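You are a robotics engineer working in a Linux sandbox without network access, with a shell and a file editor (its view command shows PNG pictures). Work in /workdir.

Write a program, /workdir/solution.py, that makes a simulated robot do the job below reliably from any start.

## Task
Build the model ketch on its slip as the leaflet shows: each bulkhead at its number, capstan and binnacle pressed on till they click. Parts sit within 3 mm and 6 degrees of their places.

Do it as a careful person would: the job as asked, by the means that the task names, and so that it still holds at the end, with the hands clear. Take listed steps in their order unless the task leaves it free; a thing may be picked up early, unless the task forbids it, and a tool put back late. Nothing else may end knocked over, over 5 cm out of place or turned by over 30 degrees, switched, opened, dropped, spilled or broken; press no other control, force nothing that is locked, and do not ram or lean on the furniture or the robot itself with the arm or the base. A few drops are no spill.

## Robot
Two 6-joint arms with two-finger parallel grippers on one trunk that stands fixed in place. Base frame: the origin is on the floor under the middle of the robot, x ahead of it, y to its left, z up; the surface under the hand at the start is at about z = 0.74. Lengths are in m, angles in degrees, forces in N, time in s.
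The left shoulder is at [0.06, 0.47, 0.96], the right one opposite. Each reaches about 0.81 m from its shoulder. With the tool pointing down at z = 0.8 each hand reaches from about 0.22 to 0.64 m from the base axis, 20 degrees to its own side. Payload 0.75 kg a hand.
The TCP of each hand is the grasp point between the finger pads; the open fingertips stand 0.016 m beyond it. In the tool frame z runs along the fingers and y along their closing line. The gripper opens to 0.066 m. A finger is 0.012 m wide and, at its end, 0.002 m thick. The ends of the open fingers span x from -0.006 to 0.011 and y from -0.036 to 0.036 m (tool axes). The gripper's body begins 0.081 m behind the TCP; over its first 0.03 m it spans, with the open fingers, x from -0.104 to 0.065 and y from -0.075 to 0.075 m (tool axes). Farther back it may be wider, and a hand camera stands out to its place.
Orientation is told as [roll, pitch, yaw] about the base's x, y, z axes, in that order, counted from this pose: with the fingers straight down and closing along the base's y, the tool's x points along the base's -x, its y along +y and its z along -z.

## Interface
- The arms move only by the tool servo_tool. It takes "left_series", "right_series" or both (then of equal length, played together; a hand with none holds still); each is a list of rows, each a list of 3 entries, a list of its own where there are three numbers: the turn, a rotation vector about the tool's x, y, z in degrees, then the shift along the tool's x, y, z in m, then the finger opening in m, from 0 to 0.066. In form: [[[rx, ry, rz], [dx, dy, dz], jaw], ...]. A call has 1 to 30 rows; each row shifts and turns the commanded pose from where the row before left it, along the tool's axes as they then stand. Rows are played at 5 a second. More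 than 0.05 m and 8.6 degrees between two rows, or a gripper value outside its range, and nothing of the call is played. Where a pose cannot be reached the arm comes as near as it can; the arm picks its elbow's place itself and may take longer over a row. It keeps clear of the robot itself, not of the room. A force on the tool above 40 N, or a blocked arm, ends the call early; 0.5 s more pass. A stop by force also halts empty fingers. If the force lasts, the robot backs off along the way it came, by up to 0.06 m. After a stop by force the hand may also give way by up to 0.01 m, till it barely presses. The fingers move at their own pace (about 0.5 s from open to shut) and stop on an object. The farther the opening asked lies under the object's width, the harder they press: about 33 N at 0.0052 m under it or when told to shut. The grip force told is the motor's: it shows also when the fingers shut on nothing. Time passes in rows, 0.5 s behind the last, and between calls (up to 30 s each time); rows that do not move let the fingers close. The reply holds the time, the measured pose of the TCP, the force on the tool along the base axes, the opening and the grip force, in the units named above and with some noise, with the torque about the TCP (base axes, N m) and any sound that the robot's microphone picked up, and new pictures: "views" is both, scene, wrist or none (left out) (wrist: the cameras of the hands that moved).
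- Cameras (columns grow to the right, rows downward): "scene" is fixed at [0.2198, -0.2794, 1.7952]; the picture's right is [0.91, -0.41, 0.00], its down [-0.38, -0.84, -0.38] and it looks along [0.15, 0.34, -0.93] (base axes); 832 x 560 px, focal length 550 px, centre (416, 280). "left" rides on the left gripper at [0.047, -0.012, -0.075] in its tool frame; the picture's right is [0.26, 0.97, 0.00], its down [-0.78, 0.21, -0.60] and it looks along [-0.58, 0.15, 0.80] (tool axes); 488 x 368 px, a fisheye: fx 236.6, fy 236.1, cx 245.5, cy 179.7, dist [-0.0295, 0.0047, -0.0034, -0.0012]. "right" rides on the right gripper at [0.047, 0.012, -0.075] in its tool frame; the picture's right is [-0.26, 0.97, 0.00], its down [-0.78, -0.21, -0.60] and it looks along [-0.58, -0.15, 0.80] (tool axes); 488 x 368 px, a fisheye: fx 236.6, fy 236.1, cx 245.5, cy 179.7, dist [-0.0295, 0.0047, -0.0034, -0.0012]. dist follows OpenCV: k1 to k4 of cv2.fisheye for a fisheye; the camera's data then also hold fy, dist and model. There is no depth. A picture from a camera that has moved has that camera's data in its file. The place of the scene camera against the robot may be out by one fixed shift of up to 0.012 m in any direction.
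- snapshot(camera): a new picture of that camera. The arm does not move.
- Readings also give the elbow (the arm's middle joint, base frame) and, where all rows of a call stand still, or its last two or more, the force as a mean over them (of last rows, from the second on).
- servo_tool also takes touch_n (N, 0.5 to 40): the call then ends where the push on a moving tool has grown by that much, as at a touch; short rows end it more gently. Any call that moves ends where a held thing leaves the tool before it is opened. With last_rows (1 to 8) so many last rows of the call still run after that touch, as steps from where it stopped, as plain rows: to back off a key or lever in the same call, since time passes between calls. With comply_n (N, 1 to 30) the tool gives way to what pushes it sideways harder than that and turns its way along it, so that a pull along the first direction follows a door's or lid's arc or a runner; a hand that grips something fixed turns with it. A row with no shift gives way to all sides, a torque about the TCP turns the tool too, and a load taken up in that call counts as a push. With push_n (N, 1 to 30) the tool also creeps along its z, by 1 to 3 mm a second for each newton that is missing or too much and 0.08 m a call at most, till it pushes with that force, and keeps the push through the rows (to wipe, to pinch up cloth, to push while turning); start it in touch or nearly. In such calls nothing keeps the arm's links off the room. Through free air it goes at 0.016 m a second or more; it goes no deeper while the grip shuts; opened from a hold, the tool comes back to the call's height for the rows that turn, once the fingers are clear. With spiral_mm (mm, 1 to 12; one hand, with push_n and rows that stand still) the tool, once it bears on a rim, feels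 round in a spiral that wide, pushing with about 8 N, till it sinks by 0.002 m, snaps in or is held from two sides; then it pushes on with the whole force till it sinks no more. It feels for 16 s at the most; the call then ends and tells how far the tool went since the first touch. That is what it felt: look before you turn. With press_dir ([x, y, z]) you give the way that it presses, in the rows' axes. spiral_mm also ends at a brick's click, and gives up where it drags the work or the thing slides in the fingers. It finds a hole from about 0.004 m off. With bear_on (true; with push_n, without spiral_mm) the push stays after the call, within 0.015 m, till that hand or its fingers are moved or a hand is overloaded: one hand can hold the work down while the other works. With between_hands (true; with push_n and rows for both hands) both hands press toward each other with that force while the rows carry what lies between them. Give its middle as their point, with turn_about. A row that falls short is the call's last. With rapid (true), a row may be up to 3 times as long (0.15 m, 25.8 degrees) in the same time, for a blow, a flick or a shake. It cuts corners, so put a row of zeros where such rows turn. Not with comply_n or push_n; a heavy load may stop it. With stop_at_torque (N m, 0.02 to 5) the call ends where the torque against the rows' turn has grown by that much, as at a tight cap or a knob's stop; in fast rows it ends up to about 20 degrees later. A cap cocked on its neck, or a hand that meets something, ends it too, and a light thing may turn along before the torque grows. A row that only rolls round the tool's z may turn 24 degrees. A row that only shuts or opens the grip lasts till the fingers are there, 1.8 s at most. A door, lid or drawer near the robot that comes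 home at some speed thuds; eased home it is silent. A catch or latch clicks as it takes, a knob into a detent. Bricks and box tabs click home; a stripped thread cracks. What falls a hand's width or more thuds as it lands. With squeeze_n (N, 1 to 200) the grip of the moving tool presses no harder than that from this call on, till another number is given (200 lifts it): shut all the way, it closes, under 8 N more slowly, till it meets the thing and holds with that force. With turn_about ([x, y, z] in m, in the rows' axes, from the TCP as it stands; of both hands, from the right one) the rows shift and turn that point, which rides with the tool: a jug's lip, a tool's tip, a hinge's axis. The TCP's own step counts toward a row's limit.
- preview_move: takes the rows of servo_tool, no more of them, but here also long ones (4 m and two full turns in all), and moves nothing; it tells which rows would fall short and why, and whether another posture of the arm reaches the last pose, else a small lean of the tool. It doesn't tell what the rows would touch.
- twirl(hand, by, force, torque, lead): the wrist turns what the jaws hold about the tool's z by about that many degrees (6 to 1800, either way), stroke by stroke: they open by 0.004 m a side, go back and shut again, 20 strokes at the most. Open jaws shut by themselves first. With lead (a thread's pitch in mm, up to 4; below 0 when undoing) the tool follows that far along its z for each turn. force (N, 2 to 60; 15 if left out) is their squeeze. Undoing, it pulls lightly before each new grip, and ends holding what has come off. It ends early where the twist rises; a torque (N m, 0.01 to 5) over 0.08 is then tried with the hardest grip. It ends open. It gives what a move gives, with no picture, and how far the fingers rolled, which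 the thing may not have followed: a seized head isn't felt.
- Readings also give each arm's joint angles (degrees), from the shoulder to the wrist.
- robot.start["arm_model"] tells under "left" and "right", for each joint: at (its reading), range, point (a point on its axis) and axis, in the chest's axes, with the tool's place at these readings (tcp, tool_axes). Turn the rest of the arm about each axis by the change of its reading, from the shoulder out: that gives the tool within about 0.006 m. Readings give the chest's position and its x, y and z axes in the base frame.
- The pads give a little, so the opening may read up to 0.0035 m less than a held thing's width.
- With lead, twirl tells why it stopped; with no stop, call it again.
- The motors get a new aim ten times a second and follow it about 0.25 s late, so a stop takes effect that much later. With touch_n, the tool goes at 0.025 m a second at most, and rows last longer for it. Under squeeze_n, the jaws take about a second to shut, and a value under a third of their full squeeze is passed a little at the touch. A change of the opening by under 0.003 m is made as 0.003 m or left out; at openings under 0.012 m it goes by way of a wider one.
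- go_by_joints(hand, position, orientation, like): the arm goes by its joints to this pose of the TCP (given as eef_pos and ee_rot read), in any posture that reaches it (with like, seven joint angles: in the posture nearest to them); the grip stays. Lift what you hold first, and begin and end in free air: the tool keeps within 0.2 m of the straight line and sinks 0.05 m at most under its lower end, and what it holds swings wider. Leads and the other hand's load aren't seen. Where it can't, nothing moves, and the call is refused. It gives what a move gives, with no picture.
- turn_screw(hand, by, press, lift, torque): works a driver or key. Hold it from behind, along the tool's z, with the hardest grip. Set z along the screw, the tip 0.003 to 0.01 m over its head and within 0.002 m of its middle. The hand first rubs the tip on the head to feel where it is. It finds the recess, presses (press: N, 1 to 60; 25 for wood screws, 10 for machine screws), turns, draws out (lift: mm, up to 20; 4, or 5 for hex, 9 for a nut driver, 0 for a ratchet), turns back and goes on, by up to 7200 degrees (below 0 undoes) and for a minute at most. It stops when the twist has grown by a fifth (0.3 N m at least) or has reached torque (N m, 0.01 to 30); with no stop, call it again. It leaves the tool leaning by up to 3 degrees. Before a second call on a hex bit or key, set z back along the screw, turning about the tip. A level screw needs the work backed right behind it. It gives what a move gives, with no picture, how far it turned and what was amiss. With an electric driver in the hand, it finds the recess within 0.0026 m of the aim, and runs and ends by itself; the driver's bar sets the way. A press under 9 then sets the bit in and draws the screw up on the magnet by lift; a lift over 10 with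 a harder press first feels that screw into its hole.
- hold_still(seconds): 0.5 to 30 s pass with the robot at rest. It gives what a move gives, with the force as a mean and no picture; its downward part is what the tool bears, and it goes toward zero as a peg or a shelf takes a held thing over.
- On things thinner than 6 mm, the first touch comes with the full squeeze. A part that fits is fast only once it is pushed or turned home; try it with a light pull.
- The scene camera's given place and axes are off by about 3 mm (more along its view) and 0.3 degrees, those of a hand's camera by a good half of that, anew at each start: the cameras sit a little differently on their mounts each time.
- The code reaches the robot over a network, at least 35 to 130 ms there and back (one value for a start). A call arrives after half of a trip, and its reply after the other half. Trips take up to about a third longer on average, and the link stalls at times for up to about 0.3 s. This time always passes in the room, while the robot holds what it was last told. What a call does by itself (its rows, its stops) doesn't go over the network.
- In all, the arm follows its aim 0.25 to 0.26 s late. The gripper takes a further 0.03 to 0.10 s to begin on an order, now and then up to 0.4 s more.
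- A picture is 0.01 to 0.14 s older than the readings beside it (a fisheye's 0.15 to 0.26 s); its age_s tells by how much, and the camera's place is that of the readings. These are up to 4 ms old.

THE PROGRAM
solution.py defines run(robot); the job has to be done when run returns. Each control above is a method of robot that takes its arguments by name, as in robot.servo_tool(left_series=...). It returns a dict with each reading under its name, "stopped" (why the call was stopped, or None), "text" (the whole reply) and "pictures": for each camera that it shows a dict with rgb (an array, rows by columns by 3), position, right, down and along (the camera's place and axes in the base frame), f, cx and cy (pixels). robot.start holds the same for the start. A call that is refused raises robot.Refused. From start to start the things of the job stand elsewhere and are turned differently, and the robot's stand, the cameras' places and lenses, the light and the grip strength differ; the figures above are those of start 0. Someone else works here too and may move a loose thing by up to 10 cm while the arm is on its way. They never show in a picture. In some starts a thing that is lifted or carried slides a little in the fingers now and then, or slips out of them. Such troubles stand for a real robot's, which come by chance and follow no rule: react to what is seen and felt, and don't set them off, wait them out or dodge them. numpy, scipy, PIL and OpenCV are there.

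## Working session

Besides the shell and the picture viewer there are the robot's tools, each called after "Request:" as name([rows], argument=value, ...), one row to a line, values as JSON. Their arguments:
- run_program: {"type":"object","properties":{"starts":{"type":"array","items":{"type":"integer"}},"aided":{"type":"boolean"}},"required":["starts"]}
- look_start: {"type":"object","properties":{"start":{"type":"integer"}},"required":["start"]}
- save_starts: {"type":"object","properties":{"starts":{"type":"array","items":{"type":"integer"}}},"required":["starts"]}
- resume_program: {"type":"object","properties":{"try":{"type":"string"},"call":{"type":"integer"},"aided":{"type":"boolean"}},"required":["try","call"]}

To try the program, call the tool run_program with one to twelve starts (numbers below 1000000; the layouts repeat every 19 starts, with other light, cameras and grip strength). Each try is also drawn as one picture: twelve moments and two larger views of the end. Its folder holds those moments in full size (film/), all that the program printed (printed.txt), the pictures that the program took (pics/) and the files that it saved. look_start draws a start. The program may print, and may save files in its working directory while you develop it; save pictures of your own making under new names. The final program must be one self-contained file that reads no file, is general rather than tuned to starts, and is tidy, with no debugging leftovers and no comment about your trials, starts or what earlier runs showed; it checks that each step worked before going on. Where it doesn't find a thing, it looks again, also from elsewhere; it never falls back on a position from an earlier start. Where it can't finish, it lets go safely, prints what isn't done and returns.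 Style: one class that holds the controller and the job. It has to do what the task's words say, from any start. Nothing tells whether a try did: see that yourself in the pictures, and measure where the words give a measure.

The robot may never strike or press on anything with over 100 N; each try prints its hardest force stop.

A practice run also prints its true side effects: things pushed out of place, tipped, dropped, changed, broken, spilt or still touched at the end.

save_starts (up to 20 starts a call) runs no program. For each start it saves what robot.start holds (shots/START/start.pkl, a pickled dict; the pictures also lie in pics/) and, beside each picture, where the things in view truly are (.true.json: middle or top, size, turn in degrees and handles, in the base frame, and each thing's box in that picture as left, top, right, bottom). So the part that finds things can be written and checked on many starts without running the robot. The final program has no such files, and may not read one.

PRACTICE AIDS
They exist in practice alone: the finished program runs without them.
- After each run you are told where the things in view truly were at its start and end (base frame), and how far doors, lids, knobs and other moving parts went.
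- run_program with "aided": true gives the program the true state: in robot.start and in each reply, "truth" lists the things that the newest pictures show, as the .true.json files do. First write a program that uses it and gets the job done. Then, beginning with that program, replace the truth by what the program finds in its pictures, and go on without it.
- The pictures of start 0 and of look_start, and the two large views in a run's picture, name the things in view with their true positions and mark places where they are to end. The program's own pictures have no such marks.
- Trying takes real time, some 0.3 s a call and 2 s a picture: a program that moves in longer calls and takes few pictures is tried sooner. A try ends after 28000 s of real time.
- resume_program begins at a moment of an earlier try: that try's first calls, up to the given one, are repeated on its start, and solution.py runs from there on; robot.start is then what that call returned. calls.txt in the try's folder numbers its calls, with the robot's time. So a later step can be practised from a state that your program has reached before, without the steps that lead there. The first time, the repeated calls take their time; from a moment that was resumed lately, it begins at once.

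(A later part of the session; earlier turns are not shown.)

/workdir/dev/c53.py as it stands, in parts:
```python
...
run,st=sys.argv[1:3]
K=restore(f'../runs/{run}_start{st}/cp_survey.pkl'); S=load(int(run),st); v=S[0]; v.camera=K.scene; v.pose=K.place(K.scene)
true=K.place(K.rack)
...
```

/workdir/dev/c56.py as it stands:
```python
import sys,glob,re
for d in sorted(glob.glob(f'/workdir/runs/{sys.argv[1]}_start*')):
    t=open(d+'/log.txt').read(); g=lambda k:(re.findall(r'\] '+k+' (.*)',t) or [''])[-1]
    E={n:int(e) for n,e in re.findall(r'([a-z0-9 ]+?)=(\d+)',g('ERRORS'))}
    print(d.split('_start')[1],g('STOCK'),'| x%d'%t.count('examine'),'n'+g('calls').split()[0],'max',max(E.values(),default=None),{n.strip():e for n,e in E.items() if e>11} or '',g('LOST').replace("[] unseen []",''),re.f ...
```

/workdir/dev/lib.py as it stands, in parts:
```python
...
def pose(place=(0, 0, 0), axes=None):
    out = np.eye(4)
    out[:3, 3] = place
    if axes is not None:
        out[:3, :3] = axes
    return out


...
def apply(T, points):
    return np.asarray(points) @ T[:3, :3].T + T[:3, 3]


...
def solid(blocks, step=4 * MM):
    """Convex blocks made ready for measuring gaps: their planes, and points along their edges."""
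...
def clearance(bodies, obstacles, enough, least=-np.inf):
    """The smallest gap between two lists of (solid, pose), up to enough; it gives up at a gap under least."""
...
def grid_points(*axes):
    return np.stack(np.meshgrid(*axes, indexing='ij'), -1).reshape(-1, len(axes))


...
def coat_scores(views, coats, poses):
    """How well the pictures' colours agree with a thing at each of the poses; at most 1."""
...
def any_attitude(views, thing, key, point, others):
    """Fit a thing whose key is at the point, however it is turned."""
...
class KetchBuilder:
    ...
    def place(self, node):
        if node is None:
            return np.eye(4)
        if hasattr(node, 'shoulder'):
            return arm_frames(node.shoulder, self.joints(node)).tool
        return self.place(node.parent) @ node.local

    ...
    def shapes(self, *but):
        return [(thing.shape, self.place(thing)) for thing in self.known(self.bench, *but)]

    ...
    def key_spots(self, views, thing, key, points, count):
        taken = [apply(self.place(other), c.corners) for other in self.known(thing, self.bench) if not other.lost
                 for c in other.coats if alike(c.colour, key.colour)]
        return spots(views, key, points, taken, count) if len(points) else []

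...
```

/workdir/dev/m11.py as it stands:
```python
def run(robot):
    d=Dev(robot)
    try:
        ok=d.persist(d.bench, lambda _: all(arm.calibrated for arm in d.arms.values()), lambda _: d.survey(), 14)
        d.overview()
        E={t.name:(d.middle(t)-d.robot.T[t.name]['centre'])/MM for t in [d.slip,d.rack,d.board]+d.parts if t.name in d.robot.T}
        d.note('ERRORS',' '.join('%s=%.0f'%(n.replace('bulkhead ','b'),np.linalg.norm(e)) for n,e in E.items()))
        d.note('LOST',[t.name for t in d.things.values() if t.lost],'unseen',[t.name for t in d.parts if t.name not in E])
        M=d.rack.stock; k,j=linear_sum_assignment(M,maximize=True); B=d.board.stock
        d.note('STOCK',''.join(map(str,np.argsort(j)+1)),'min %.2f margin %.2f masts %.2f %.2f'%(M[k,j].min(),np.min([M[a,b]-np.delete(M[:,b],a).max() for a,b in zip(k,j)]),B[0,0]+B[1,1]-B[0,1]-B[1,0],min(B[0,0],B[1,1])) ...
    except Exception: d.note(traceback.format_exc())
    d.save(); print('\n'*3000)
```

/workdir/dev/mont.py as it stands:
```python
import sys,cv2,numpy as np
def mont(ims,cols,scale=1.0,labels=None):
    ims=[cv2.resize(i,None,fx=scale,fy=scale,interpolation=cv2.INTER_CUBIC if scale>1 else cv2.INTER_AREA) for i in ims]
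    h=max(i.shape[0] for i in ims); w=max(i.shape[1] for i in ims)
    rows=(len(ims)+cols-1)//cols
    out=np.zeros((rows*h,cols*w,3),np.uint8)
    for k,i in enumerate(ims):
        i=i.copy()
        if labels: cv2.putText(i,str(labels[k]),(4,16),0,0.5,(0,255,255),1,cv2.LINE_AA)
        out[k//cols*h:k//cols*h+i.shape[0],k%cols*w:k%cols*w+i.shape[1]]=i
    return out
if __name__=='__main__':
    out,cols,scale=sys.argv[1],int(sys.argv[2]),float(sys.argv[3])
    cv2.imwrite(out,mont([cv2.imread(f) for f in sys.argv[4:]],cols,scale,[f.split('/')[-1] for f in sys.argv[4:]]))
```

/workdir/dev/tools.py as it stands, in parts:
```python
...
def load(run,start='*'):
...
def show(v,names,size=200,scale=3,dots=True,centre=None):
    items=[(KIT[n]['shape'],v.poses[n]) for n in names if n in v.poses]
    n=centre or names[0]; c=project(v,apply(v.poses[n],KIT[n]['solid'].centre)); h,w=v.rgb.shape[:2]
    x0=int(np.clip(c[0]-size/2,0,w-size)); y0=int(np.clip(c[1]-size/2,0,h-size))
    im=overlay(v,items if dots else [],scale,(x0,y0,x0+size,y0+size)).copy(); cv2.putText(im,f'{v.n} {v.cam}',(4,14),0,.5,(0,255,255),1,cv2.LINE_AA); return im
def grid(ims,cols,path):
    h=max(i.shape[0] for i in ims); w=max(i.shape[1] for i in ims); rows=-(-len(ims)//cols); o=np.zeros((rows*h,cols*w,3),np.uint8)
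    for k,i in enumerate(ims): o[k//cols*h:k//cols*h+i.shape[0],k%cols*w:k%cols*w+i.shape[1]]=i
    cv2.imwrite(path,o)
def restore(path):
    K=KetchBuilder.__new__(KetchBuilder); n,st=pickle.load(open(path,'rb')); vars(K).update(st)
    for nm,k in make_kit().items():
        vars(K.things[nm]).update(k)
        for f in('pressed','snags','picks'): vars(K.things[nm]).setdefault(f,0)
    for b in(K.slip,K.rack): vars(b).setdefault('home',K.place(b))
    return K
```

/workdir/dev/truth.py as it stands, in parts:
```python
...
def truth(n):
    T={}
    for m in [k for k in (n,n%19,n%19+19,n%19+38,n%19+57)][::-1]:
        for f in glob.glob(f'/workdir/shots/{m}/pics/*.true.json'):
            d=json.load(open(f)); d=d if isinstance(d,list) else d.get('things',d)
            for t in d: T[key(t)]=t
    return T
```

Request:
run_program(starts=[101,107,200,201,202,203,204,205,206,207,208,209], aided=true)

```text
start 101: the program ran to its end; ended at 161 s after 46 calls; force stops 0; side effects: none; picture: runs/034_start101/film.png
truly, at the start (base frame, m): keel building slip middle [0.499, 0.03, 0.791], turned -87.0 degrees; bulkhead middle [0.442, 0.375, 0.773], turned 0.0 degrees; bulkhead middle [0.574, 0.375, 0.773], turned 0.0 degrees; bulkhead middle [0.354, 0.375, 0.773], turned 0.0 degrees; bulkhead middle [0.618, 0.375, 0.773], turned 0.0 degrees; bulkhead middle [0.486, 0.375, 0.773], turned 0.0 degrees; bulkhead middle [0.398, 0.375, 0.773], turned 0.0 degrees; bulkhead middle [0.53, 0.375, 0.773], turned 0.0 degrees; ship deck middle [0.45, -0.248, 0.76], turned -1.0 degrees; ship cabin middle [0.277, -0.394, 0.759], turned -50.0 degrees; dinghy middle [0.382, -0.41, 0.755], turned -72.0 degrees; short mast middle [0.536, -0.365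, 0.816], turned -91.0 degrees; tall mast middle [0.586, -0.366, 0.841], turned -91.0 degrees; capstan middle [0.433, -0.38, 0.761], turned -91.0 degrees; binnacle middle [0.605, -0.414, 0.753], turned -61.0 degrees; bulkhead board middle [0.486, 0.375, 0.75], turned -90.0 degrees
truly, at the end (base frame, m): keel building slip middle [0.499, 0.03, 0.791], turned -87.0 degrees; bulkhead middle [0.442, 0.375, 0.773], turned 0.0 degrees; bulkhead middle [0.574, 0.375, 0.773], turned 0.0 degrees; bulkhead middle [0.354, 0.375, 0.773], turned 0.0 degrees; bulkhead middle [0.618, 0.375, 0.773], turned 0.0 degrees; bulkhead middle [0.486, 0.375, 0.773], turned 0.0 degrees; bulkhead middle [0.398, 0.375, 0.773], turned 0.0 degrees; bulkhead middle [0.53, 0.375, 0.773], turned 0.0 degrees; ship deck middle [0.45, -0.248, 0.76], turned -1.0 degrees; ship cabin middle [0.277, -0.394, 0.759], turned -50.0 degrees; dinghy middle [0.382, -0.41, 0.755], turned -72.0 degrees; short mast middle [0.536, -0.365, 0.816], turned -91.0 degrees; tall mast middle [0.586, -0.366, 0.841], turned -91.0 degrees; capstan middle [0.433, -0.38, 0.761], turned -91.0 degrees; binnacle middle [0.605, -0.414, 0.753], turned -61.0 degrees; bulkhead board middle [0.486, 0.375, 0.75], turned -90.0 degrees

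start 107: the program ran to its end; ended at 216 s after 60 calls; force stops 0; side effects: none; picture: runs/034_start107/film.png
truly, at the start (base frame, m): keel building slip middle [0.495, 0.036, 0.791], turned -99.0 degrees; bulkhead middle [0.423, 0.377, 0.773], turned -4.0 degrees; bulkhead middle [0.555, 0.367, 0.773], turned -4.0 degrees; bulkhead middle [0.335, 0.384, 0.773], turned -4.0 degrees; bulkhead middle [0.599, 0.364, 0.773], turned -4.0 degrees; bulkhead middle [0.467, 0.374, 0.773], turned -4.0 degrees; bulkhead middle [0.379, 0.381, 0.773], turned -4.0 degrees; bulkhead middle [0.511, 0.371, 0.773], turned -4.0 degrees; ship deck middle [0.453, -0.242, 0.76], turned 0.0 degrees; ship cabin middle [0.322, -0.408, 0.759], turned -22.0 degrees; dinghy middle [0.387, -0.356, 0.756], turned -90.0 degrees; short mast middle [0.54, -0.358, 0.816], turned -90.0 degrees; tall mast middle [0.59, -0.358, 0.841], turned -90.0 degrees; capstan middle [0.487, -0.325, 0.761], turned -109.0 degrees; binnacle middle [0.559, -0.393, 0.757], turned 64.0 degrees; ship fittings board middle [0.455, -0.29, 0.755], turned -90.0 degrees
truly, at the end (base frame, m): keel building slip middle [0.495, 0.036, 0.791], turned -99.0 degrees; bulkhead middle [0.423, 0.377, 0.773], turned -4.0 degrees; bulkhead middle [0.555, 0.367, 0.773], turned -4.0 degrees; bulkhead middle [0.335, 0.384, 0.773], turned -4.0 degrees; bulkhead middle [0.599, 0.364, 0.773], turned -4.0 degrees; bulkhead middle [0.467, 0.374, 0.773], turned -4.0 degrees; bulkhead middle [0.379, 0.381, 0.773], turned -4.0 degrees; bulkhead middle [0.511, 0.371, 0.773], turned -4.0 degrees; ship deck middle [0.453, -0.242, 0.76], turned 0.0 degrees; ship cabin middle [0.388, -0.477, 0.753], turned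 -11.0 degrees; dinghy middle [0.387, -0.356, 0.756], turned -90.0 degrees; short mast middle [0.54, -0.358, 0.816], turned -90.0 degrees; tall mast middle [0.59, -0.358, 0.841], turned -90.0 degrees; capstan middle [0.487, -0.325, 0.761], turned -109.0 degrees; binnacle middle [0.557, -0.392, 0.757], turned 132.0 degrees; ship fittings board middle [0.455, -0.29, 0.755], turned -90.0 degrees

start 200: the program ran to its end; ended at 163 s after 47 calls; force stops 0; side effects: none; picture: runs/034_start200/film.png
truly, at the start (base frame, m): keel building slip middle [0.539, 0.085, 0.791], turned -81.0 degrees; bulkhead middle [0.489, 0.427, 0.773], turned 2.0 degrees; bulkhead middle [0.621, 0.432, 0.773], turned 2.0 degrees; bulkhead middle [0.401, 0.423, 0.773], turned 2.0 degrees; bulkhead middle [0.665, 0.434, 0.773], turned 2.0 degrees; bulkhead middle [0.533, 0.429, 0.773], turned 2.0 degrees; bulkhead middle [0.445, 0.425, 0.773], turned 2.0 degrees; bulkhead middle [0.577, 0.43, 0.773], turned 2.0 degrees; ship deck middle [0.505, -0.213, 0.76], turned 4.0 degrees; ship cabin middle [0.367, -0.357, 0.761], turned 77.0 degrees; dinghy middle [0.557, -0.359, 0.756], turned 120.0 degrees; short mast middle [0.6, -0.323, 0.816], turned -86.0 degrees; tall mast middle [0.65, -0.319, 0.841], turned -86.0 degrees; capstan middle [0.451, -0.338, 0.761], turned 138.0 degrees; binnacle middle [0.494, -0.342, 0.757], turned -34.0 degrees; ship fittings board middle [0.511, -0.261, 0.755], turned -86.0 degrees
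truly, at the end (base frame, m): keel building slip middle [0.539, 0.085, 0.791], turned -81.0 degrees; bulkhead middle [0.489, 0.427, 0.773], turned 2.0 degrees; bulkhead middle [0.621, 0.432, 0.773], turned 2.0 degrees; bulkhead middle [0.401, 0.423, 0.773], turned 2.0 degrees; bulkhead middle [0.665, 0.434, 0.773], turned 2.0 degrees; bulkhead middle [0.533, 0.429, 0.773], turned 2.0 degrees; bulkhead middle [0.445, 0.425, 0.773], turned 2.0 degrees; bulkhead middle [0.577, 0.43, 0.773], turned 2.0 degrees; ship deck middle [0.505, -0.213, 0.76], turned 4.0 degrees; ship cabin middle [0.367, -0.357, 0.761], turned 77.0 degrees; dinghy middle [0.557, -0.359, 0.756], turned 120.0 degrees; short mast middle [0.6, -0.323, 0.816], turned -86.0 degrees; tall mast middle [0.65, -0.319, 0.841], turned -86.0 degrees; capstan middle [0.451, -0.338, 0.761], turned 138.0 degrees; binnacle middle [0.494, -0.342, 0.757], turned -34.0 degrees; bulkhead board middle [0.533, 0.429, 0.75], turned -88.0 degrees

start 201: the program ran to its end; ended at 178 s after 50 calls; force stops 0; side effects: none; picture: runs/034_start201/film.png
truly, at the start (base frame, m): keel building slip middle [0.5, 0.056, 0.791], turned -93.0 degrees; bulkhead middle [0.427, 0.382, 0.773], turned -7.0 degrees; bulkhead middle [0.558, 0.365, 0.773], turned -7.0 degrees; bulkhead middle [0.34, 0.392, 0.773], turned -7.0 degrees; bulkhead middle [0.601, 0.36, 0.773], turned -7.0 degrees; bulkhead middle [0.471, 0.376, 0.773], turned -7.0 degrees; bulkhead middle [0.383, 0.387, 0.773], turned -7.0 degrees; bulkhead middle [0.514, 0.371, 0.773], turned -7.0 degrees; ship deck middle [0.453, -0.242, 0.76], turned 0.0 degrees; ship cabin middle [0.282, -0.411, 0.758], turned -145.0 degrees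; dinghy middle [0.432, -0.333, 0.756], turned -5.0 degrees; short mast middle [0.54, -0.358, 0.816], turned -90.0 degrees; tall mast middle [0.59, -0.358, 0.841], turned -90.0 degrees; capstan middle [0.491, -0.43, 0.751], turned 169.0 degrees; binnacle middle [0.542, -0.431, 0.749], turned -86.0 degrees; ship fittings board middle [0.455, -0.29, 0.755], turned -90.0 degrees
truly, at the end (base frame, m): keel building slip middle [0.5, 0.056, 0.791], turned -93.0 degrees; bulkhead middle [0.427, 0.382, 0.773], turned -7.0 degrees; bulkhead middle [0.558, 0.365, 0.773], turned -7.0 degrees; bulkhead middle [0.34, 0.392, 0.773], turned -7.0 degrees; bulkhead middle [0.601, 0.36, 0.773], turned -7.0 degrees; bulkhead middle [0.471, 0.376, 0.773], turned -7.0 degrees; bulkhead middle [0.383, 0.387, 0.773], turned -7.0 degrees; bulkhead middle [0.514, 0.371, 0.773], turned -7.0 degrees; ship deck middle [0.453, -0.242, 0.76], turned 0.0 degrees; ship cabin middle [0.282, -0.411, 0.758], turned -145.0 degrees; dinghy middle [0.378, -0.319, 0.756], turned -1.0 degrees; short mast middle [0.54, -0.358, 0.816], turned -90.0 degrees; tall mast middle [0.59, -0.358, 0.841], turned -90.0 degrees; capstan middle [0.491, -0.43, 0.751], turned 169.0 degrees; binnacle middle [0.542, -0.431, 0.749], turned -86.0 degrees; bulkhead board middle [0.471, 0.376, 0.75], turned -97.0 degrees

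start 202: the program ran to its end; ended at 177 s after 45 calls; force stops 0; side effects: none; picture: runs/034_start202/film.png
truly, at the start (base frame, m): keel building slip middle [0.495, 0.036, 0.791], turned -99.0 degrees; bulkhead middle [0.423, 0.377, 0.773], turned -4.0 degrees; bulkhead middle [0.555, 0.367, 0.773], turned -4.0 degrees; bulkhead middle [0.335, 0.384, 0.773], turned -4.0 degrees; bulkhead middle [0.599, 0.364, 0.773], turned -4.0 degrees; bulkhead middle [0.467, 0.374, 0.773], turned -4.0 degrees; bulkhead middle [0.379, 0.381, 0.773], turned -4.0 degrees; bulkhead middle [0.511, 0.371, 0.773], turned -4.0 degrees; ship deck middle [0.453, -0.242, 0.76], turned 0.0 degrees; ship cabin middle [0.322, -0.408, 0.759], turned -22.0 degrees; dinghy middle [0.387, -0.356, 0.756], turned -90.0 degrees; short mast middle [0.54, -0.358, 0.816], turned -90.0 degrees; tall mast middle [0.59, -0.358, 0.841], turned -90.0 degrees; capstan middle [0.487, -0.325, 0.761], turned -109.0 degrees; binnacle middle [0.559, -0.393, 0.757], turned 64.0 degrees; ship fittings board middle [0.455, -0.29, 0.755], turned -90.0 degrees
truly, at the end (base frame, m): keel building slip middle [0.495, 0.036, 0.791], turned -99.0 degrees; bulkhead middle [0.423, 0.377, 0.773], turned -4.0 degrees; bulkhead middle [0.555, 0.367, 0.773], turned -4.0 degrees; bulkhead middle [0.335, 0.384, 0.773], turned -4.0 degrees; bulkhead middle [0.599, 0.364, 0.773], turned -4.0 degrees; bulkhead middle [0.467, 0.374, 0.773], turned -4.0 degrees; bulkhead middle [0.379, 0.381, 0.773], turned -4.0 degrees; bulkhead middle [0.511, 0.371, 0.773], turned -4.0 degrees; ship deck middle [0.453, -0.242, 0.76], turned 0.0 degrees; ship cabin middle [0.322, -0.408, 0.759], turned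 -22.0 degrees; dinghy middle [0.387, -0.356, 0.756], turned -90.0 degrees; short mast middle [0.54, -0.358, 0.816], turned -90.0 degrees; tall mast middle [0.59, -0.358, 0.841], turned -90.0 degrees; capstan middle [0.487, -0.325, 0.761], turned -109.0 degrees; binnacle middle [0.559, -0.393, 0.757], turned 64.0 degrees; ship fittings board middle [0.455, -0.29, 0.755], turned -90.0 degrees

start 203: the program ran to its end; ended at 163 s after 45 calls; force stops 0; side effects: none; picture: runs/034_start203/film.png
truly, at the start (base frame, m): keel building slip middle [0.531, 0.114, 0.791], turned -75.0 degrees; bulkhead middle [0.469, 0.423, 0.773], turned 9.0 degrees; bulkhead middle [0.599, 0.443, 0.773], turned 9.0 degrees; bulkhead middle [0.382, 0.409, 0.773], turned 9.0 degrees; bulkhead middle [0.642, 0.45, 0.773], turned 9.0 degrees; bulkhead middle [0.512, 0.429, 0.773], turned 9.0 degrees; bulkhead middle [0.425, 0.416, 0.773], turned 9.0 degrees; bulkhead middle [0.555, 0.436, 0.773], turned 9.0 degrees; ship deck middle [0.479, -0.164, 0.76], turned 1.0 degrees; ship cabin middle [0.339, -0.338, 0.758], turned 85.0 degrees; dinghy middle [0.415, -0.279, 0.756], turned -89.0 degrees; short mast middle [0.568, -0.278, 0.816], turned -89.0 degrees; tall mast middle [0.618, -0.277, 0.841], turned -89.0 degrees; capstan middle [0.465, -0.358, 0.753], turned -77.0 degrees; binnacle middle [0.539, -0.325, 0.755], turned -74.0 degrees; ship fittings board middle [0.482, -0.212, 0.755], turned -89.0 degrees
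truly, at the end (base frame, m): keel building slip middle [0.531, 0.114, 0.791], turned -75.0 degrees; bulkhead middle [0.469, 0.423, 0.773], turned 9.0 degrees; bulkhead middle [0.599, 0.443, 0.773], turned 9.0 degrees; bulkhead middle [0.382, 0.409, 0.773], turned 9.0 degrees; bulkhead middle [0.642, 0.45, 0.773], turned 9.0 degrees; bulkhead middle [0.512, 0.429, 0.773], turned 9.0 degrees; bulkhead middle [0.425, 0.416, 0.773], turned 9.0 degrees; bulkhead middle [0.555, 0.436, 0.773], turned 9.0 degrees; ship deck middle [0.479, -0.164, 0.76], turned 1.0 degrees; ship cabin middle [0.339, -0.338, 0.758], turned 85.0 degrees; dinghy middle [0.415, -0.279, 0.756], turned -89.0 degrees; short mast middle [0.568, -0.278, 0.816], turned -89.0 degrees; tall mast middle [0.618, -0.277, 0.841], turned -89.0 degrees; capstan middle [0.465, -0.358, 0.753], turned -77.0 degrees; binnacle middle [0.539, -0.325, 0.755], turned -74.0 degrees; bulkhead board middle [0.512, 0.429, 0.75], turned -81.0 degrees

start 204: the program ran to its end; ended at 167 s after 49 calls; force stops 0; side effects: none; picture: runs/034_start204/film.png
truly, at the start (base frame, m): keel building slip middle [0.483, 0.048, 0.791], turned -67.0 degrees; bulkhead middle [0.427, 0.362, 0.773], turned 0.0 degrees; bulkhead middle [0.559, 0.361, 0.773], turned 0.0 degrees; bulkhead middle [0.339, 0.363, 0.773], turned 0.0 degrees; bulkhead middle [0.603, 0.361, 0.773], turned 0.0 degrees; bulkhead middle [0.471, 0.362, 0.773], turned 0.0 degrees; bulkhead middle [0.383, 0.363, 0.773], turned 0.0 degrees; bulkhead middle [0.515, 0.361, 0.773], turned 0.0 degrees; ship deck middle [0.453, -0.242, 0.76], turned 0.0 degrees; ship cabin middle [0.277, -0.38, 0.758], turned -157.0 degrees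; dinghy middle [0.387, -0.356, 0.756], turned -90.0 degrees; short mast middle [0.54, -0.358, 0.816], turned -90.0 degrees; tall mast middle [0.59, -0.358, 0.841], turned -90.0 degrees; capstan middle [0.332, -0.431, 0.751], turned -14.0 degrees; binnacle middle [0.455, -0.324, 0.757], turned -179.0 degrees; bulkhead board middle [0.471, 0.362, 0.75], turned -90.0 degrees
truly, at the end (base frame, m): keel building slip middle [0.483, 0.048, 0.791], turned -67.0 degrees; bulkhead middle [0.427, 0.362, 0.773], turned 0.0 degrees; bulkhead middle [0.559, 0.361, 0.773], turned 0.0 degrees; bulkhead middle [0.339, 0.363, 0.773], turned 0.0 degrees; bulkhead middle [0.603, 0.361, 0.773], turned 0.0 degrees; bulkhead middle [0.471, 0.362, 0.773], turned 0.0 degrees; bulkhead middle [0.383, 0.363, 0.773], turned 0.0 degrees; bulkhead middle [0.515, 0.361, 0.773], turned 0.0 degrees; ship deck middle [0.453, -0.242, 0.76], turned 0.0 degrees; ship cabin middle [0.277, -0.38, 0.758], turned -157.0 degrees; dinghy middle [0.387, -0.356, 0.756], turned -90.0 degrees; short mast middle [0.54, -0.358, 0.816], turned -90.0 degrees; tall mast middle [0.59, -0.358, 0.841], turned -90.0 degrees; capstan middle [0.332, -0.431, 0.751], turned -14.0 degrees; binnacle middle [0.455, -0.324, 0.757], turned -179.0 degrees; bulkhead board middle [0.471, 0.362, 0.75], turned -90.0 degrees

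start 205: the program ran to its end; ended at 180 s after 47 calls; force stops 0; side effects: none; picture: runs/034_start205/film.png
truly, at the start (base frame, m): keel building slip middle [0.455, 0.081, 0.791], turned -94.0 degrees; bulkhead middle [0.358, 0.438, 0.773], turned -7.0 degrees; bulkhead middle [0.489, 0.421, 0.773], turned -7.0 degrees; bulkhead middle [0.271, 0.449, 0.773], turned -7.0 degrees; bulkhead middle [0.533, 0.415, 0.773], turned -7.0 degrees; bulkhead middle [0.402, 0.432, 0.773], turned -7.0 degrees; bulkhead middle [0.315, 0.443, 0.773], turned -7.0 degrees; bulkhead middle [0.446, 0.427, 0.773], turned -7.0 degrees; ship deck middle [0.403, -0.192, 0.76], turned 0.0 degrees; ship cabin middle [0.27, -0.364, 0.758], turned -147.0 degrees; dinghy middle [0.439, -0.321, 0.756], turned 166.0 degrees; short mast middle [0.49, -0.308, 0.816], turned -90.0 degrees; tall mast middle [0.54, -0.308, 0.841], turned -90.0 degrees; capstan middle [0.374, -0.322, 0.761], turned -63.0 degrees; binnacle middle [0.538, -0.342, 0.757], turned 179.0 degrees; ship fittings board middle [0.405, -0.24, 0.755], turned -90.0 degrees
truly, at the end (base frame, m): keel building slip middle [0.455, 0.081, 0.791], turned -94.0 degrees; bulkhead middle [0.358, 0.438, 0.773], turned -7.0 degrees; bulkhead middle [0.489, 0.421, 0.773], turned -7.0 degrees; bulkhead middle [0.271, 0.449, 0.773], turned -7.0 degrees; bulkhead middle [0.533, 0.415, 0.773], turned -7.0 degrees; bulkhead middle [0.402, 0.432, 0.773], turned -7.0 degrees; bulkhead middle [0.315, 0.443, 0.773], turned -7.0 degrees; bulkhead middle [0.446, 0.427, 0.773], turned -7.0 degrees; ship deck middle [0.403, -0.192, 0.76], turned 0.0 degrees; ship cabin middle [0.27, -0.364, 0.758], turned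 -147.0 degrees; dinghy middle [0.439, -0.321, 0.756], turned 166.0 degrees; short mast middle [0.49, -0.308, 0.816], turned -90.0 degrees; tall mast middle [0.54, -0.308, 0.841], turned -90.0 degrees; capstan middle [0.374, -0.322, 0.761], turned -63.0 degrees; binnacle middle [0.538, -0.342, 0.757], turned 179.0 degrees; bulkhead board middle [0.402, 0.432, 0.75], turned -97.0 degrees

start 206: the program ran to its end; ended at 170 s after 48 calls; force stops 0; side effects: none; picture: runs/034_start206/film.png
truly, at the start (base frame, m): keel building slip middle [0.52, 0.087, 0.791], turned -100.0 degrees; bulkhead middle [0.458, 0.439, 0.773], turned -5.0 degrees; bulkhead middle [0.59, 0.428, 0.773], turned -5.0 degrees; bulkhead middle [0.37, 0.446, 0.773], turned -5.0 degrees; bulkhead middle [0.633, 0.424, 0.773], turned -5.0 degrees; bulkhead middle [0.502, 0.435, 0.773], turned -5.0 degrees; bulkhead middle [0.414, 0.443, 0.773], turned -5.0 degrees; bulkhead middle [0.546, 0.431, 0.773], turned -5.0 degrees; ship deck middle [0.503, -0.192, 0.76], turned 0.0 degrees; ship cabin middle [0.373, -0.336, 0.761], turned 22.0 degrees; dinghy middle [0.55, -0.345, 0.756], turned -171.0 degrees; short mast middle [0.59, -0.308, 0.816], turned -90.0 degrees; tall mast middle [0.64, -0.308, 0.841], turned -90.0 degrees; capstan middle [0.44, -0.38, 0.751], turned 174.0 degrees; binnacle middle [0.463, -0.295, 0.757], turned -157.0 degrees; ship fittings board middle [0.505, -0.24, 0.755], turned -90.0 degrees
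truly, at the end (base frame, m): keel building slip middle [0.52, 0.087, 0.791], turned -100.0 degrees; bulkhead middle [0.458, 0.439, 0.773], turned -5.0 degrees; bulkhead middle [0.59, 0.428, 0.773], turned -5.0 degrees; bulkhead middle [0.37, 0.446, 0.773], turned -5.0 degrees; bulkhead middle [0.633, 0.424, 0.773], turned -5.0 degrees; bulkhead middle [0.502, 0.435, 0.773], turned -5.0 degrees; bulkhead middle [0.414, 0.443, 0.773], turned -5.0 degrees; bulkhead middle [0.546, 0.431, 0.773], turned -5.0 degrees; ship deck middle [0.503, -0.192, 0.76], turned 0.0 degrees; ship cabin middle [0.373, -0.336, 0.761], turned 22.0 degrees; dinghy middle [0.55, -0.345, 0.756], turned -171.0 degrees; short mast middle [0.59, -0.308, 0.816], turned -90.0 degrees; tall mast middle [0.64, -0.308, 0.841], turned -90.0 degrees; capstan middle [0.44, -0.38, 0.751], turned 174.0 degrees; binnacle middle [0.463, -0.295, 0.757], turned -157.0 degrees; bulkhead board middle [0.502, 0.435, 0.75], turned -95.0 degrees

start 207: the program ran to its end; ended at 262 s after 79 calls; force stops 0; side effects: none; picture: runs/034_start207/film.png
truly, at the start (base frame, m): keel building slip middle [0.483, 0.041, 0.791], turned -83.0 degrees; bulkhead middle [0.429, 0.401, 0.773], turned 4.0 degrees; bulkhead middle [0.56, 0.41, 0.773], turned 4.0 degrees; bulkhead middle [0.341, 0.395, 0.773], turned 4.0 degrees; bulkhead middle [0.604, 0.413, 0.773], turned 4.0 degrees; bulkhead middle [0.473, 0.404, 0.773], turned 4.0 degrees; bulkhead middle [0.385, 0.398, 0.773], turned 4.0 degrees; bulkhead middle [0.517, 0.407, 0.773], turned 4.0 degrees; ship deck middle [0.453, -0.242, 0.76], turned 0.0 degrees; ship cabin middle [0.3, -0.337, 0.761], turned 16.0 degrees;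 dinghy middle [0.375, -0.396, 0.756], turned 29.0 degrees; short mast middle [0.54, -0.358, 0.816], turned -90.0 degrees; tall mast middle [0.59, -0.358, 0.841], turned -90.0 degrees; capstan middle [0.438, -0.327, 0.761], turned -34.0 degrees; binnacle middle [0.521, -0.43, 0.749], turned -115.0 degrees; ship fittings board middle [0.455, -0.29, 0.755], turned -90.0 degrees
truly, at the end (base frame, m): keel building slip middle [0.483, 0.041, 0.791], turned -83.0 degrees; bulkhead middle [0.429, 0.401, 0.773], turned 4.0 degrees; bulkhead middle [0.56, 0.41, 0.773], turned 4.0 degrees; bulkhead middle [0.341, 0.395, 0.773], turned 4.0 degrees; bulkhead middle [0.604, 0.413, 0.773], turned 4.0 degrees; bulkhead middle [0.473, 0.404, 0.773], turned 4.0 degrees; bulkhead middle [0.385, 0.398, 0.773], turned 4.0 degrees; bulkhead middle [0.517, 0.407, 0.773], turned 4.0 degrees; ship deck middle [0.453, -0.242, 0.76], turned 0.0 degrees; ship cabin middle [0.3, -0.337, 0.761], turned 16.0 degrees; dinghy middle [0.375, -0.396, 0.756], turned 29.0 degrees; short mast middle [0.54, -0.358, 0.816], turned -90.0 degrees; tall mast middle [0.59, -0.358, 0.841], turned -90.0 degrees; capstan middle [0.438, -0.327, 0.761], turned -34.0 degrees; binnacle middle [0.521, -0.43, 0.749], turned -115.0 degrees; ship fittings board middle [0.455, -0.29, 0.755], turned -90.0 degrees

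start 208: the program ran to its end; ended at 166 s after 46 calls; force stops 0; side effects: none; picture: runs/034_start208/film.png
truly, at the start (base frame, m): keel building slip middle [0.422, 0.064, 0.791], turned -113.0 degrees; bulkhead middle [0.377, 0.398, 0.773], turned -4.0 degrees; bulkhead middle [0.509, 0.389, 0.773], turned -4.0 degrees; bulkhead middle [0.289, 0.404, 0.773], turned -4.0 degrees; bulkhead middle [0.553, 0.386, 0.773], turned -4.0 degrees; bulkhead middle [0.421, 0.395, 0.773], turned -4.0 degrees; bulkhead middle [0.333, 0.401, 0.773], turned -4.0 degrees; bulkhead middle [0.465, 0.392, 0.773], turned -4.0 degrees; ship deck middle [0.378, -0.227, 0.76], turned 4.0 degrees; ship cabin middle [0.259, -0.391, 0.761], turned -82.0 degrees; dinghy middle [0.294, -0.328, 0.756], turned -144.0 degrees; short mast middle [0.473, -0.336, 0.816], turned -86.0 degrees; tall mast middle [0.523, -0.333, 0.841], turned -86.0 degrees; capstan middle [0.396, -0.362, 0.761], turned -173.0 degrees; binnacle middle [0.581, -0.333, 0.749], turned -124.0 degrees; bulkhead board middle [0.421, 0.395, 0.75], turned -94.0 degrees
truly, at the end (base frame, m): keel building slip middle [0.422, 0.064, 0.791], turned -113.0 degrees; bulkhead middle [0.377, 0.398, 0.773], turned -4.0 degrees; bulkhead middle [0.509, 0.389, 0.773], turned -4.0 degrees; bulkhead middle [0.289, 0.404, 0.773], turned -4.0 degrees; bulkhead middle [0.553, 0.386, 0.773], turned -4.0 degrees; bulkhead middle [0.421, 0.395, 0.773], turned -4.0 degrees; bulkhead middle [0.333, 0.401, 0.773], turned -4.0 degrees; bulkhead middle [0.465, 0.392, 0.773], turned -4.0 degrees; ship deck middle [0.378, -0.227, 0.76], turned 4.0 degrees; ship cabin middle [0.259, -0.391, 0.761],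 turned -82.0 degrees; dinghy middle [0.294, -0.328, 0.756], turned -144.0 degrees; short mast middle [0.473, -0.336, 0.816], turned -86.0 degrees; tall mast middle [0.523, -0.333, 0.841], turned -86.0 degrees; capstan middle [0.396, -0.362, 0.761], turned -173.0 degrees; binnacle middle [0.581, -0.333, 0.749], turned -124.0 degrees; bulkhead board middle [0.421, 0.395, 0.75], turned -94.0 degrees

start 209: the program ran to its end; ended at 155 s after 46 calls; force stops 0; side effects: none; picture: runs/034_start209/film.png
truly, at the start (base frame, m): keel building slip middle [0.552, 0.097, 0.791], turned -87.0 degrees; bulkhead middle [0.426, 0.439, 0.773], turned -2.0 degrees; bulkhead middle [0.558, 0.435, 0.773], turned -2.0 degrees; bulkhead middle [0.338, 0.442, 0.773], turned -2.0 degrees; bulkhead middle [0.602, 0.433, 0.773], turned -2.0 degrees; bulkhead middle [0.47, 0.438, 0.773], turned -2.0 degrees; bulkhead middle [0.382, 0.44, 0.773], turned -2.0 degrees; ship deck middle [0.453, -0.192, 0.76], turned 0.0 degrees; ship cabin middle [0.274, -0.288, 0.758], turned -47.0 degrees; dinghy middle [0.629, -0.266, 0.753], turned -90.0 degrees; short mast middle [0.54, -0.308, 0.816], turned -90.0 degrees; tall mast middle [0.59, -0.308, 0.841], turned -90.0 degrees; capstan middle [0.437, -0.324, 0.761], turned -90.0 degrees; binnacle middle [0.485, -0.292, 0.764], turned -90.0 degrees; bulkhead board middle [0.47, 0.438, 0.75], turned -92.0 degrees; ship fittings board middle [0.455, -0.24, 0.755], turned -90.0 degrees
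truly, at the end (base frame, m): keel building slip middle [0.552, 0.097, 0.791], turned -87.0 degrees; bulkhead middle [0.426, 0.439, 0.773], turned -2.0 degrees; bulkhead middle [0.558, 0.435, 0.773], turned -2.0 degrees; bulkhead middle [0.338, 0.442, 0.773], turned -2.0 degrees; bulkhead middle [0.602, 0.433, 0.773], turned -2.0 degrees; bulkhead middle [0.47, 0.438, 0.773], turned -2.0 degrees; bulkhead middle [0.382, 0.44, 0.773], turned -2.0 degrees; bulkhead middle [0.514, 0.436, 0.773], turned -2.0 degrees; ship deck middle [0.453, -0.192, 0.76], turned 0.0 degrees; ship cabin middle [0.274, -0.288, 0.758], turned -47.0 degrees; dinghy middle [0.629, -0.266, 0.753], turned -90.0 degrees; short mast middle [0.54, -0.308, 0.816], turned -90.0 degrees; tall mast middle [0.59, -0.308, 0.841], turned -90.0 degrees; capstan middle [0.437, -0.324, 0.761], turned -90.0 degrees; binnacle middle [0.485, -0.292, 0.764], turned -90.0 degrees; bulkhead board middle [0.47, 0.438, 0.75], turned -92.0 degrees
```

```bash
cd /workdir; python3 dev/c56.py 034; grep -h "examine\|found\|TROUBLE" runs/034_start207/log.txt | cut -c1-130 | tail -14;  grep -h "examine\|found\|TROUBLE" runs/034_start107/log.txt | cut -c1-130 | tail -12
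```

```text
101 3615724 min 0.97 margin 0.64 masts 0.34 0.72 | x4 n46 max 4   
107 3615724 min 0.90 margin 0.56 masts 0.34 0.51 | x7 n60 max 6   
200 3615724 min 0.58 margin 0.47 masts 0.55 0.82 | x4 n47 max 7   
201 3615724 min 0.36 margin 0.27 masts 1.13 0.95 | x5 n50 max 6   
202 3615724 min 0.68 margin 0.40 masts 0.87 0.74 | x4 n45 max 6   
203 3615724 min 0.73 margin 0.67 masts 0.44 0.70 | x4 n45 max 6   
204 3615724 min 0.75 margin 0.65 masts 0.56 0.73 | x5 n49 max 11   
205 3615724 min 0.75 margin 0.57 masts 0.83 0.99 | x4 n47 max 3   
206 3615724 min 1.39 margin 1.20 masts 0.74 0.70 | x5 n48 max 7   
207 3615724 min 1.14 margin 0.84 masts 0.23 0.72 | x8 n79 max 257 {'binnacle': 257} ['binnacle'] unseen [] 
208 3615724 min 1.12 margin 0.78 masts 0.67 0.88 | x4 n46 max 7   
209 3615724 min 0.67 margin 0.27 masts 0.50 0.89 | x4 n46 max 10   
[5] found slip (0.479 0.049 0.740 y-83 t0) [-3.6  8.4 -0.1] 3s
[5] found board (0.449 -0.272 0.740 y0 t0) [-6.  17.7  0. ] 2s
[5] found rack (0.468 0.412 0.740 y4 t0)  2s
[23] examine rec capstan rec (0.442 -0.320 0.771 y-130 t0)
[28] found capstan (0.435 -0.318 0.747 y91 t1) [-2.4  9.3 -0.7] 4s
[28] examine rec binnacle rec (0.512 -0.408 0.742 y142 t0)
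[32] examine rec binnacle rec (0.511 -0.403 0.774 y-28 t0)
[44] examine rec binnacle rec (0.463 0.016 0.758 y-5 t90)
[50] examine rec binnacle rec (0.501 -0.172 0.758 y-109 t90)
[55] examine rec binnacle rec (0.531 -0.154 0.758 y1 t90)
[68] examine rec cabin rec (0.301 -0.325 0.732 y-153 t0)
[72] found cabin (0.299 -0.332 0.746 y-164 t1) [-1.2  4.9 -1.5] 6s
[72] examine rec dinghy rec (0.377 -0.392 0.750 y-150 t0)
[76] found dinghy (0.375 -0.387 0.750 y-150 t2) [-0.3  8.3  1.8] 4s
[5] found rack (0.460 0.374 0.740 y-4 t0)  2s
[24] examine rec capstan rec (0.495 -0.323 0.771 y2 t0)
[29] found capstan (0.491 -0.322 0.748 y141 t0) [3.9 3.4 0.2] 4s
[29] examine rec binnacle rec (0.550 -0.399 0.758 y39 t90)
[34] found binnacle (0.551 -0.401 0.757 y131 t90) [ 4.3  2.7 -0.1] 5s
[34] examine rec cabin rec (0.320 -0.402 0.747 y163 t0)
[38] examine rec cabin rec (0.324 -0.409 0.732 y163 t0)
[42] examine rec cabin rec (0.310 -0.400 0.747 y-21 t0)
[49] examine rec cabin rec (0.397 -0.475 0.732 y-16 t0)
[54] found cabin (0.394 -0.475 0.739 y-11 t0) [ 5.9  1.9 -1. ] 23s
[54] examine rec dinghy rec (0.383 -0.350 0.750 y-87 t0)
[58] found dinghy (0.391 -0.354 0.749 y-90 t1) [4.  1.9 1.1] 4s
```

```bash
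cd /workdir/dev && awk -F'[][]' '$2>=28 && $2<=44' ../runs/034_start207/steps.txt | grep -v "travel" | cut -c1-110; cat > c57.py <<'E'
from tools import *
run,st,name=sys.argv[1:4]; ns=list(map(int,sys.argv[4:])); name=name.replace('_',' ')
K=restore(f'../runs/{run}_start{st}/cp_survey.pkl'); V=load(int(run),st); p=K.things[name]; p.known=False
get=lambda n:min(V,key=lambda v:abs(v.n-n)); ims=[]
for a,b in zip(ns[::2],ns[1::2]):
    vs=[get(a),get(b)]; t=vs[1].truth[name]; key=p.keys[0]
    pts=np.array(t['centre'])+grid_points(*[np.arange(-.021,.022,.003)]*3); pt=K.key_spots(vs,p,key,pts,1)
    print(t['centre'],pt)
    f=any_attitude(vs,p,key,pt[0] if pt else np.array(t['centre']),K.shapes(p)); print('   fit',[v.n for v in vs],apply(f.pose,p.solid.centre),f.pose[:3,2],'%.2f %.2f'%(f.share,f.score),[round(1e3*clearance([(p.solid,f.pose)],[(b.solid,K.place(b))],0),1) for b in (K.bench,K.board)],[coat_scores([v],p.coats,f.pose[None]).round(2) for v in vs])
    for v in vs: v.poses[name]=f.pose; ims+=[show(v,[name],110,3),show(v,[name],110,3,False)]
grid(ims,4,'../v/a.png')
E
python3 c57.py 034 207 binnacle 30 32 34 36
```

```text
[28]    see right board 0.69/85 ok 6.7mm 0.7deg
[28]    see right capstan 0.73/96 ok 0.2mm 0.1deg
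[28] found capstan (0.435 -0.318 0.747 y91 t1) [-2.4  9.3 -0.7] 4s
[28] examine rec binnacle rec (0.512 -0.408 0.742 y142 t0)
[28] look arr [binnacle] []
[30]    see right board 0.52/245 ok 0.2mm 0.6deg
[30] look arr [binnacle] [arr]
[32]    see right board 0.35/141 BAD 7.1mm 1.0deg
[32] examine rec binnacle rec (0.511 -0.403 0.774 y-28 t0)
[32] look arr [binnacle] []
[34]    see right board 0.33/134 BAD 6.8mm 0.6deg
[34] look arr [binnacle] [arr]
[37]    see right board 0.63/263 ok 6.3mm 0.8deg
[37] overview
[40] look arr
[42]    see right board 0.52/90 ok 5.1mm 0.5deg
[42] look arr
[44]    see right board 0.79/140 ok 3.8mm 0.3deg
[44]    see right slip 0.49/195 BAD 1.8mm 0.3deg
[44] examine rec binnacle rec (0.463 0.016 0.758 y-5 t90)
[44] look arr [binnacle] []
[0.521, -0.43, 0.749] [array([ 0.53 , -0.418,  0.743])]
   fit [30, 32] [ 0.533 -0.425  0.746] [ 0.151 -0.828  0.541] 0.45 0.71 [np.float64(-10.6), 0.0] [array([0.52]), array([0.88])]
[0.521, -0.43, 0.749] [array([ 0.524, -0.421,  0.746])]
   fit [34, 37] [ 0.522 -0.427  0.753] [-0.237 -0.618  0.749] 0.42 0.66 [np.float64(-5.7), 0.0] [array([0.81]), array([0.49])]
```

View /workdir/v/a.png

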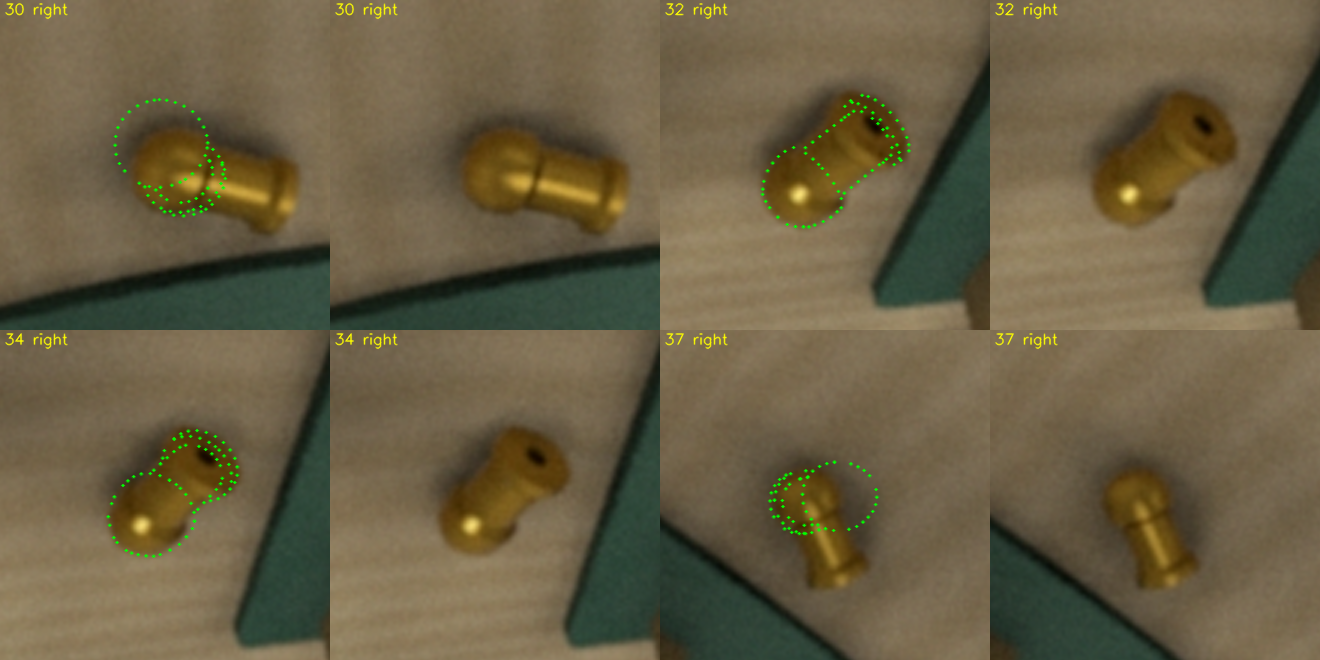

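```bash
cd /workdir/dev && awk -F'[][]' '$2<=28' ../runs/034_start207/steps.txt | grep "see " | cut -c1-110; python3 - <<'E'
from tools import *
V=load(34,207); ims=[]
for v in V[:10]:
    if 'board' in v.fits and v.fits['board'][2]>60:
        v.poses['board']=v.fits['board'][0]
        ims.append(cv2.resize(show(v,['board'],250 if v.cam=='scene' else 366,2),(560,560),interpolation=cv2.INTER_AREA))
grid(ims[:3],3,'../v/a.png')
E
```

```text
[5]    see scene bench 0.96/372 ok 0.4mm 0.2deg
[5]    see scene slip 0.76/276 ok 0.4mm 0.0deg
[5]    see scene board 0.89/88 ok 0.1mm 0.0deg
[5]    see scene rack 0.69/258 ok 0.6mm 0.1deg
[5]    see scene deck 0.93/75 ok 1.2mm 0.8deg
[7]    see left slip 0.85/390 ok 1.9mm 0.1deg
[7]    see left board 0.63/53 ok 1.3mm 0.1deg
[9]    see left slip 0.71/453 ok 5.0mm 0.1deg
[9]    see left board 0.51/118 ok 1.6mm 0.2deg
[11]    see left rack 0.76/356 ok 3.6mm 0.2deg
[14]    see left rack 0.66/450 ok 5.3mm 0.5deg
[16]    see right slip 0.84/512 ok 0.4mm 0.1deg
[16]    see right board 0.47/91 BAD 3.4mm 0.6deg
[18]    see right slip 0.65/266 ok 3.9mm 0.5deg
[18]    see right board 0.56/42 ok 0.3mm 0.1deg
[20]    see right board 0.58/165 ok 5.3mm 1.0deg
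[20]    see right slip 0.00/0 BAD 0.0mm 0.0deg
[23]    see right board 0.43/156 BAD 10.7mm 1.4deg
[23]    see right slip 0.71/74 ok 7.7mm 0.6deg
[25]    see right board 0.45/119 BAD 8.8mm 1.0deg
[28]    see right board 0.69/85 ok 6.7mm 0.7deg
[28]    see right capstan 0.73/96 ok 0.2mm 0.1deg
```

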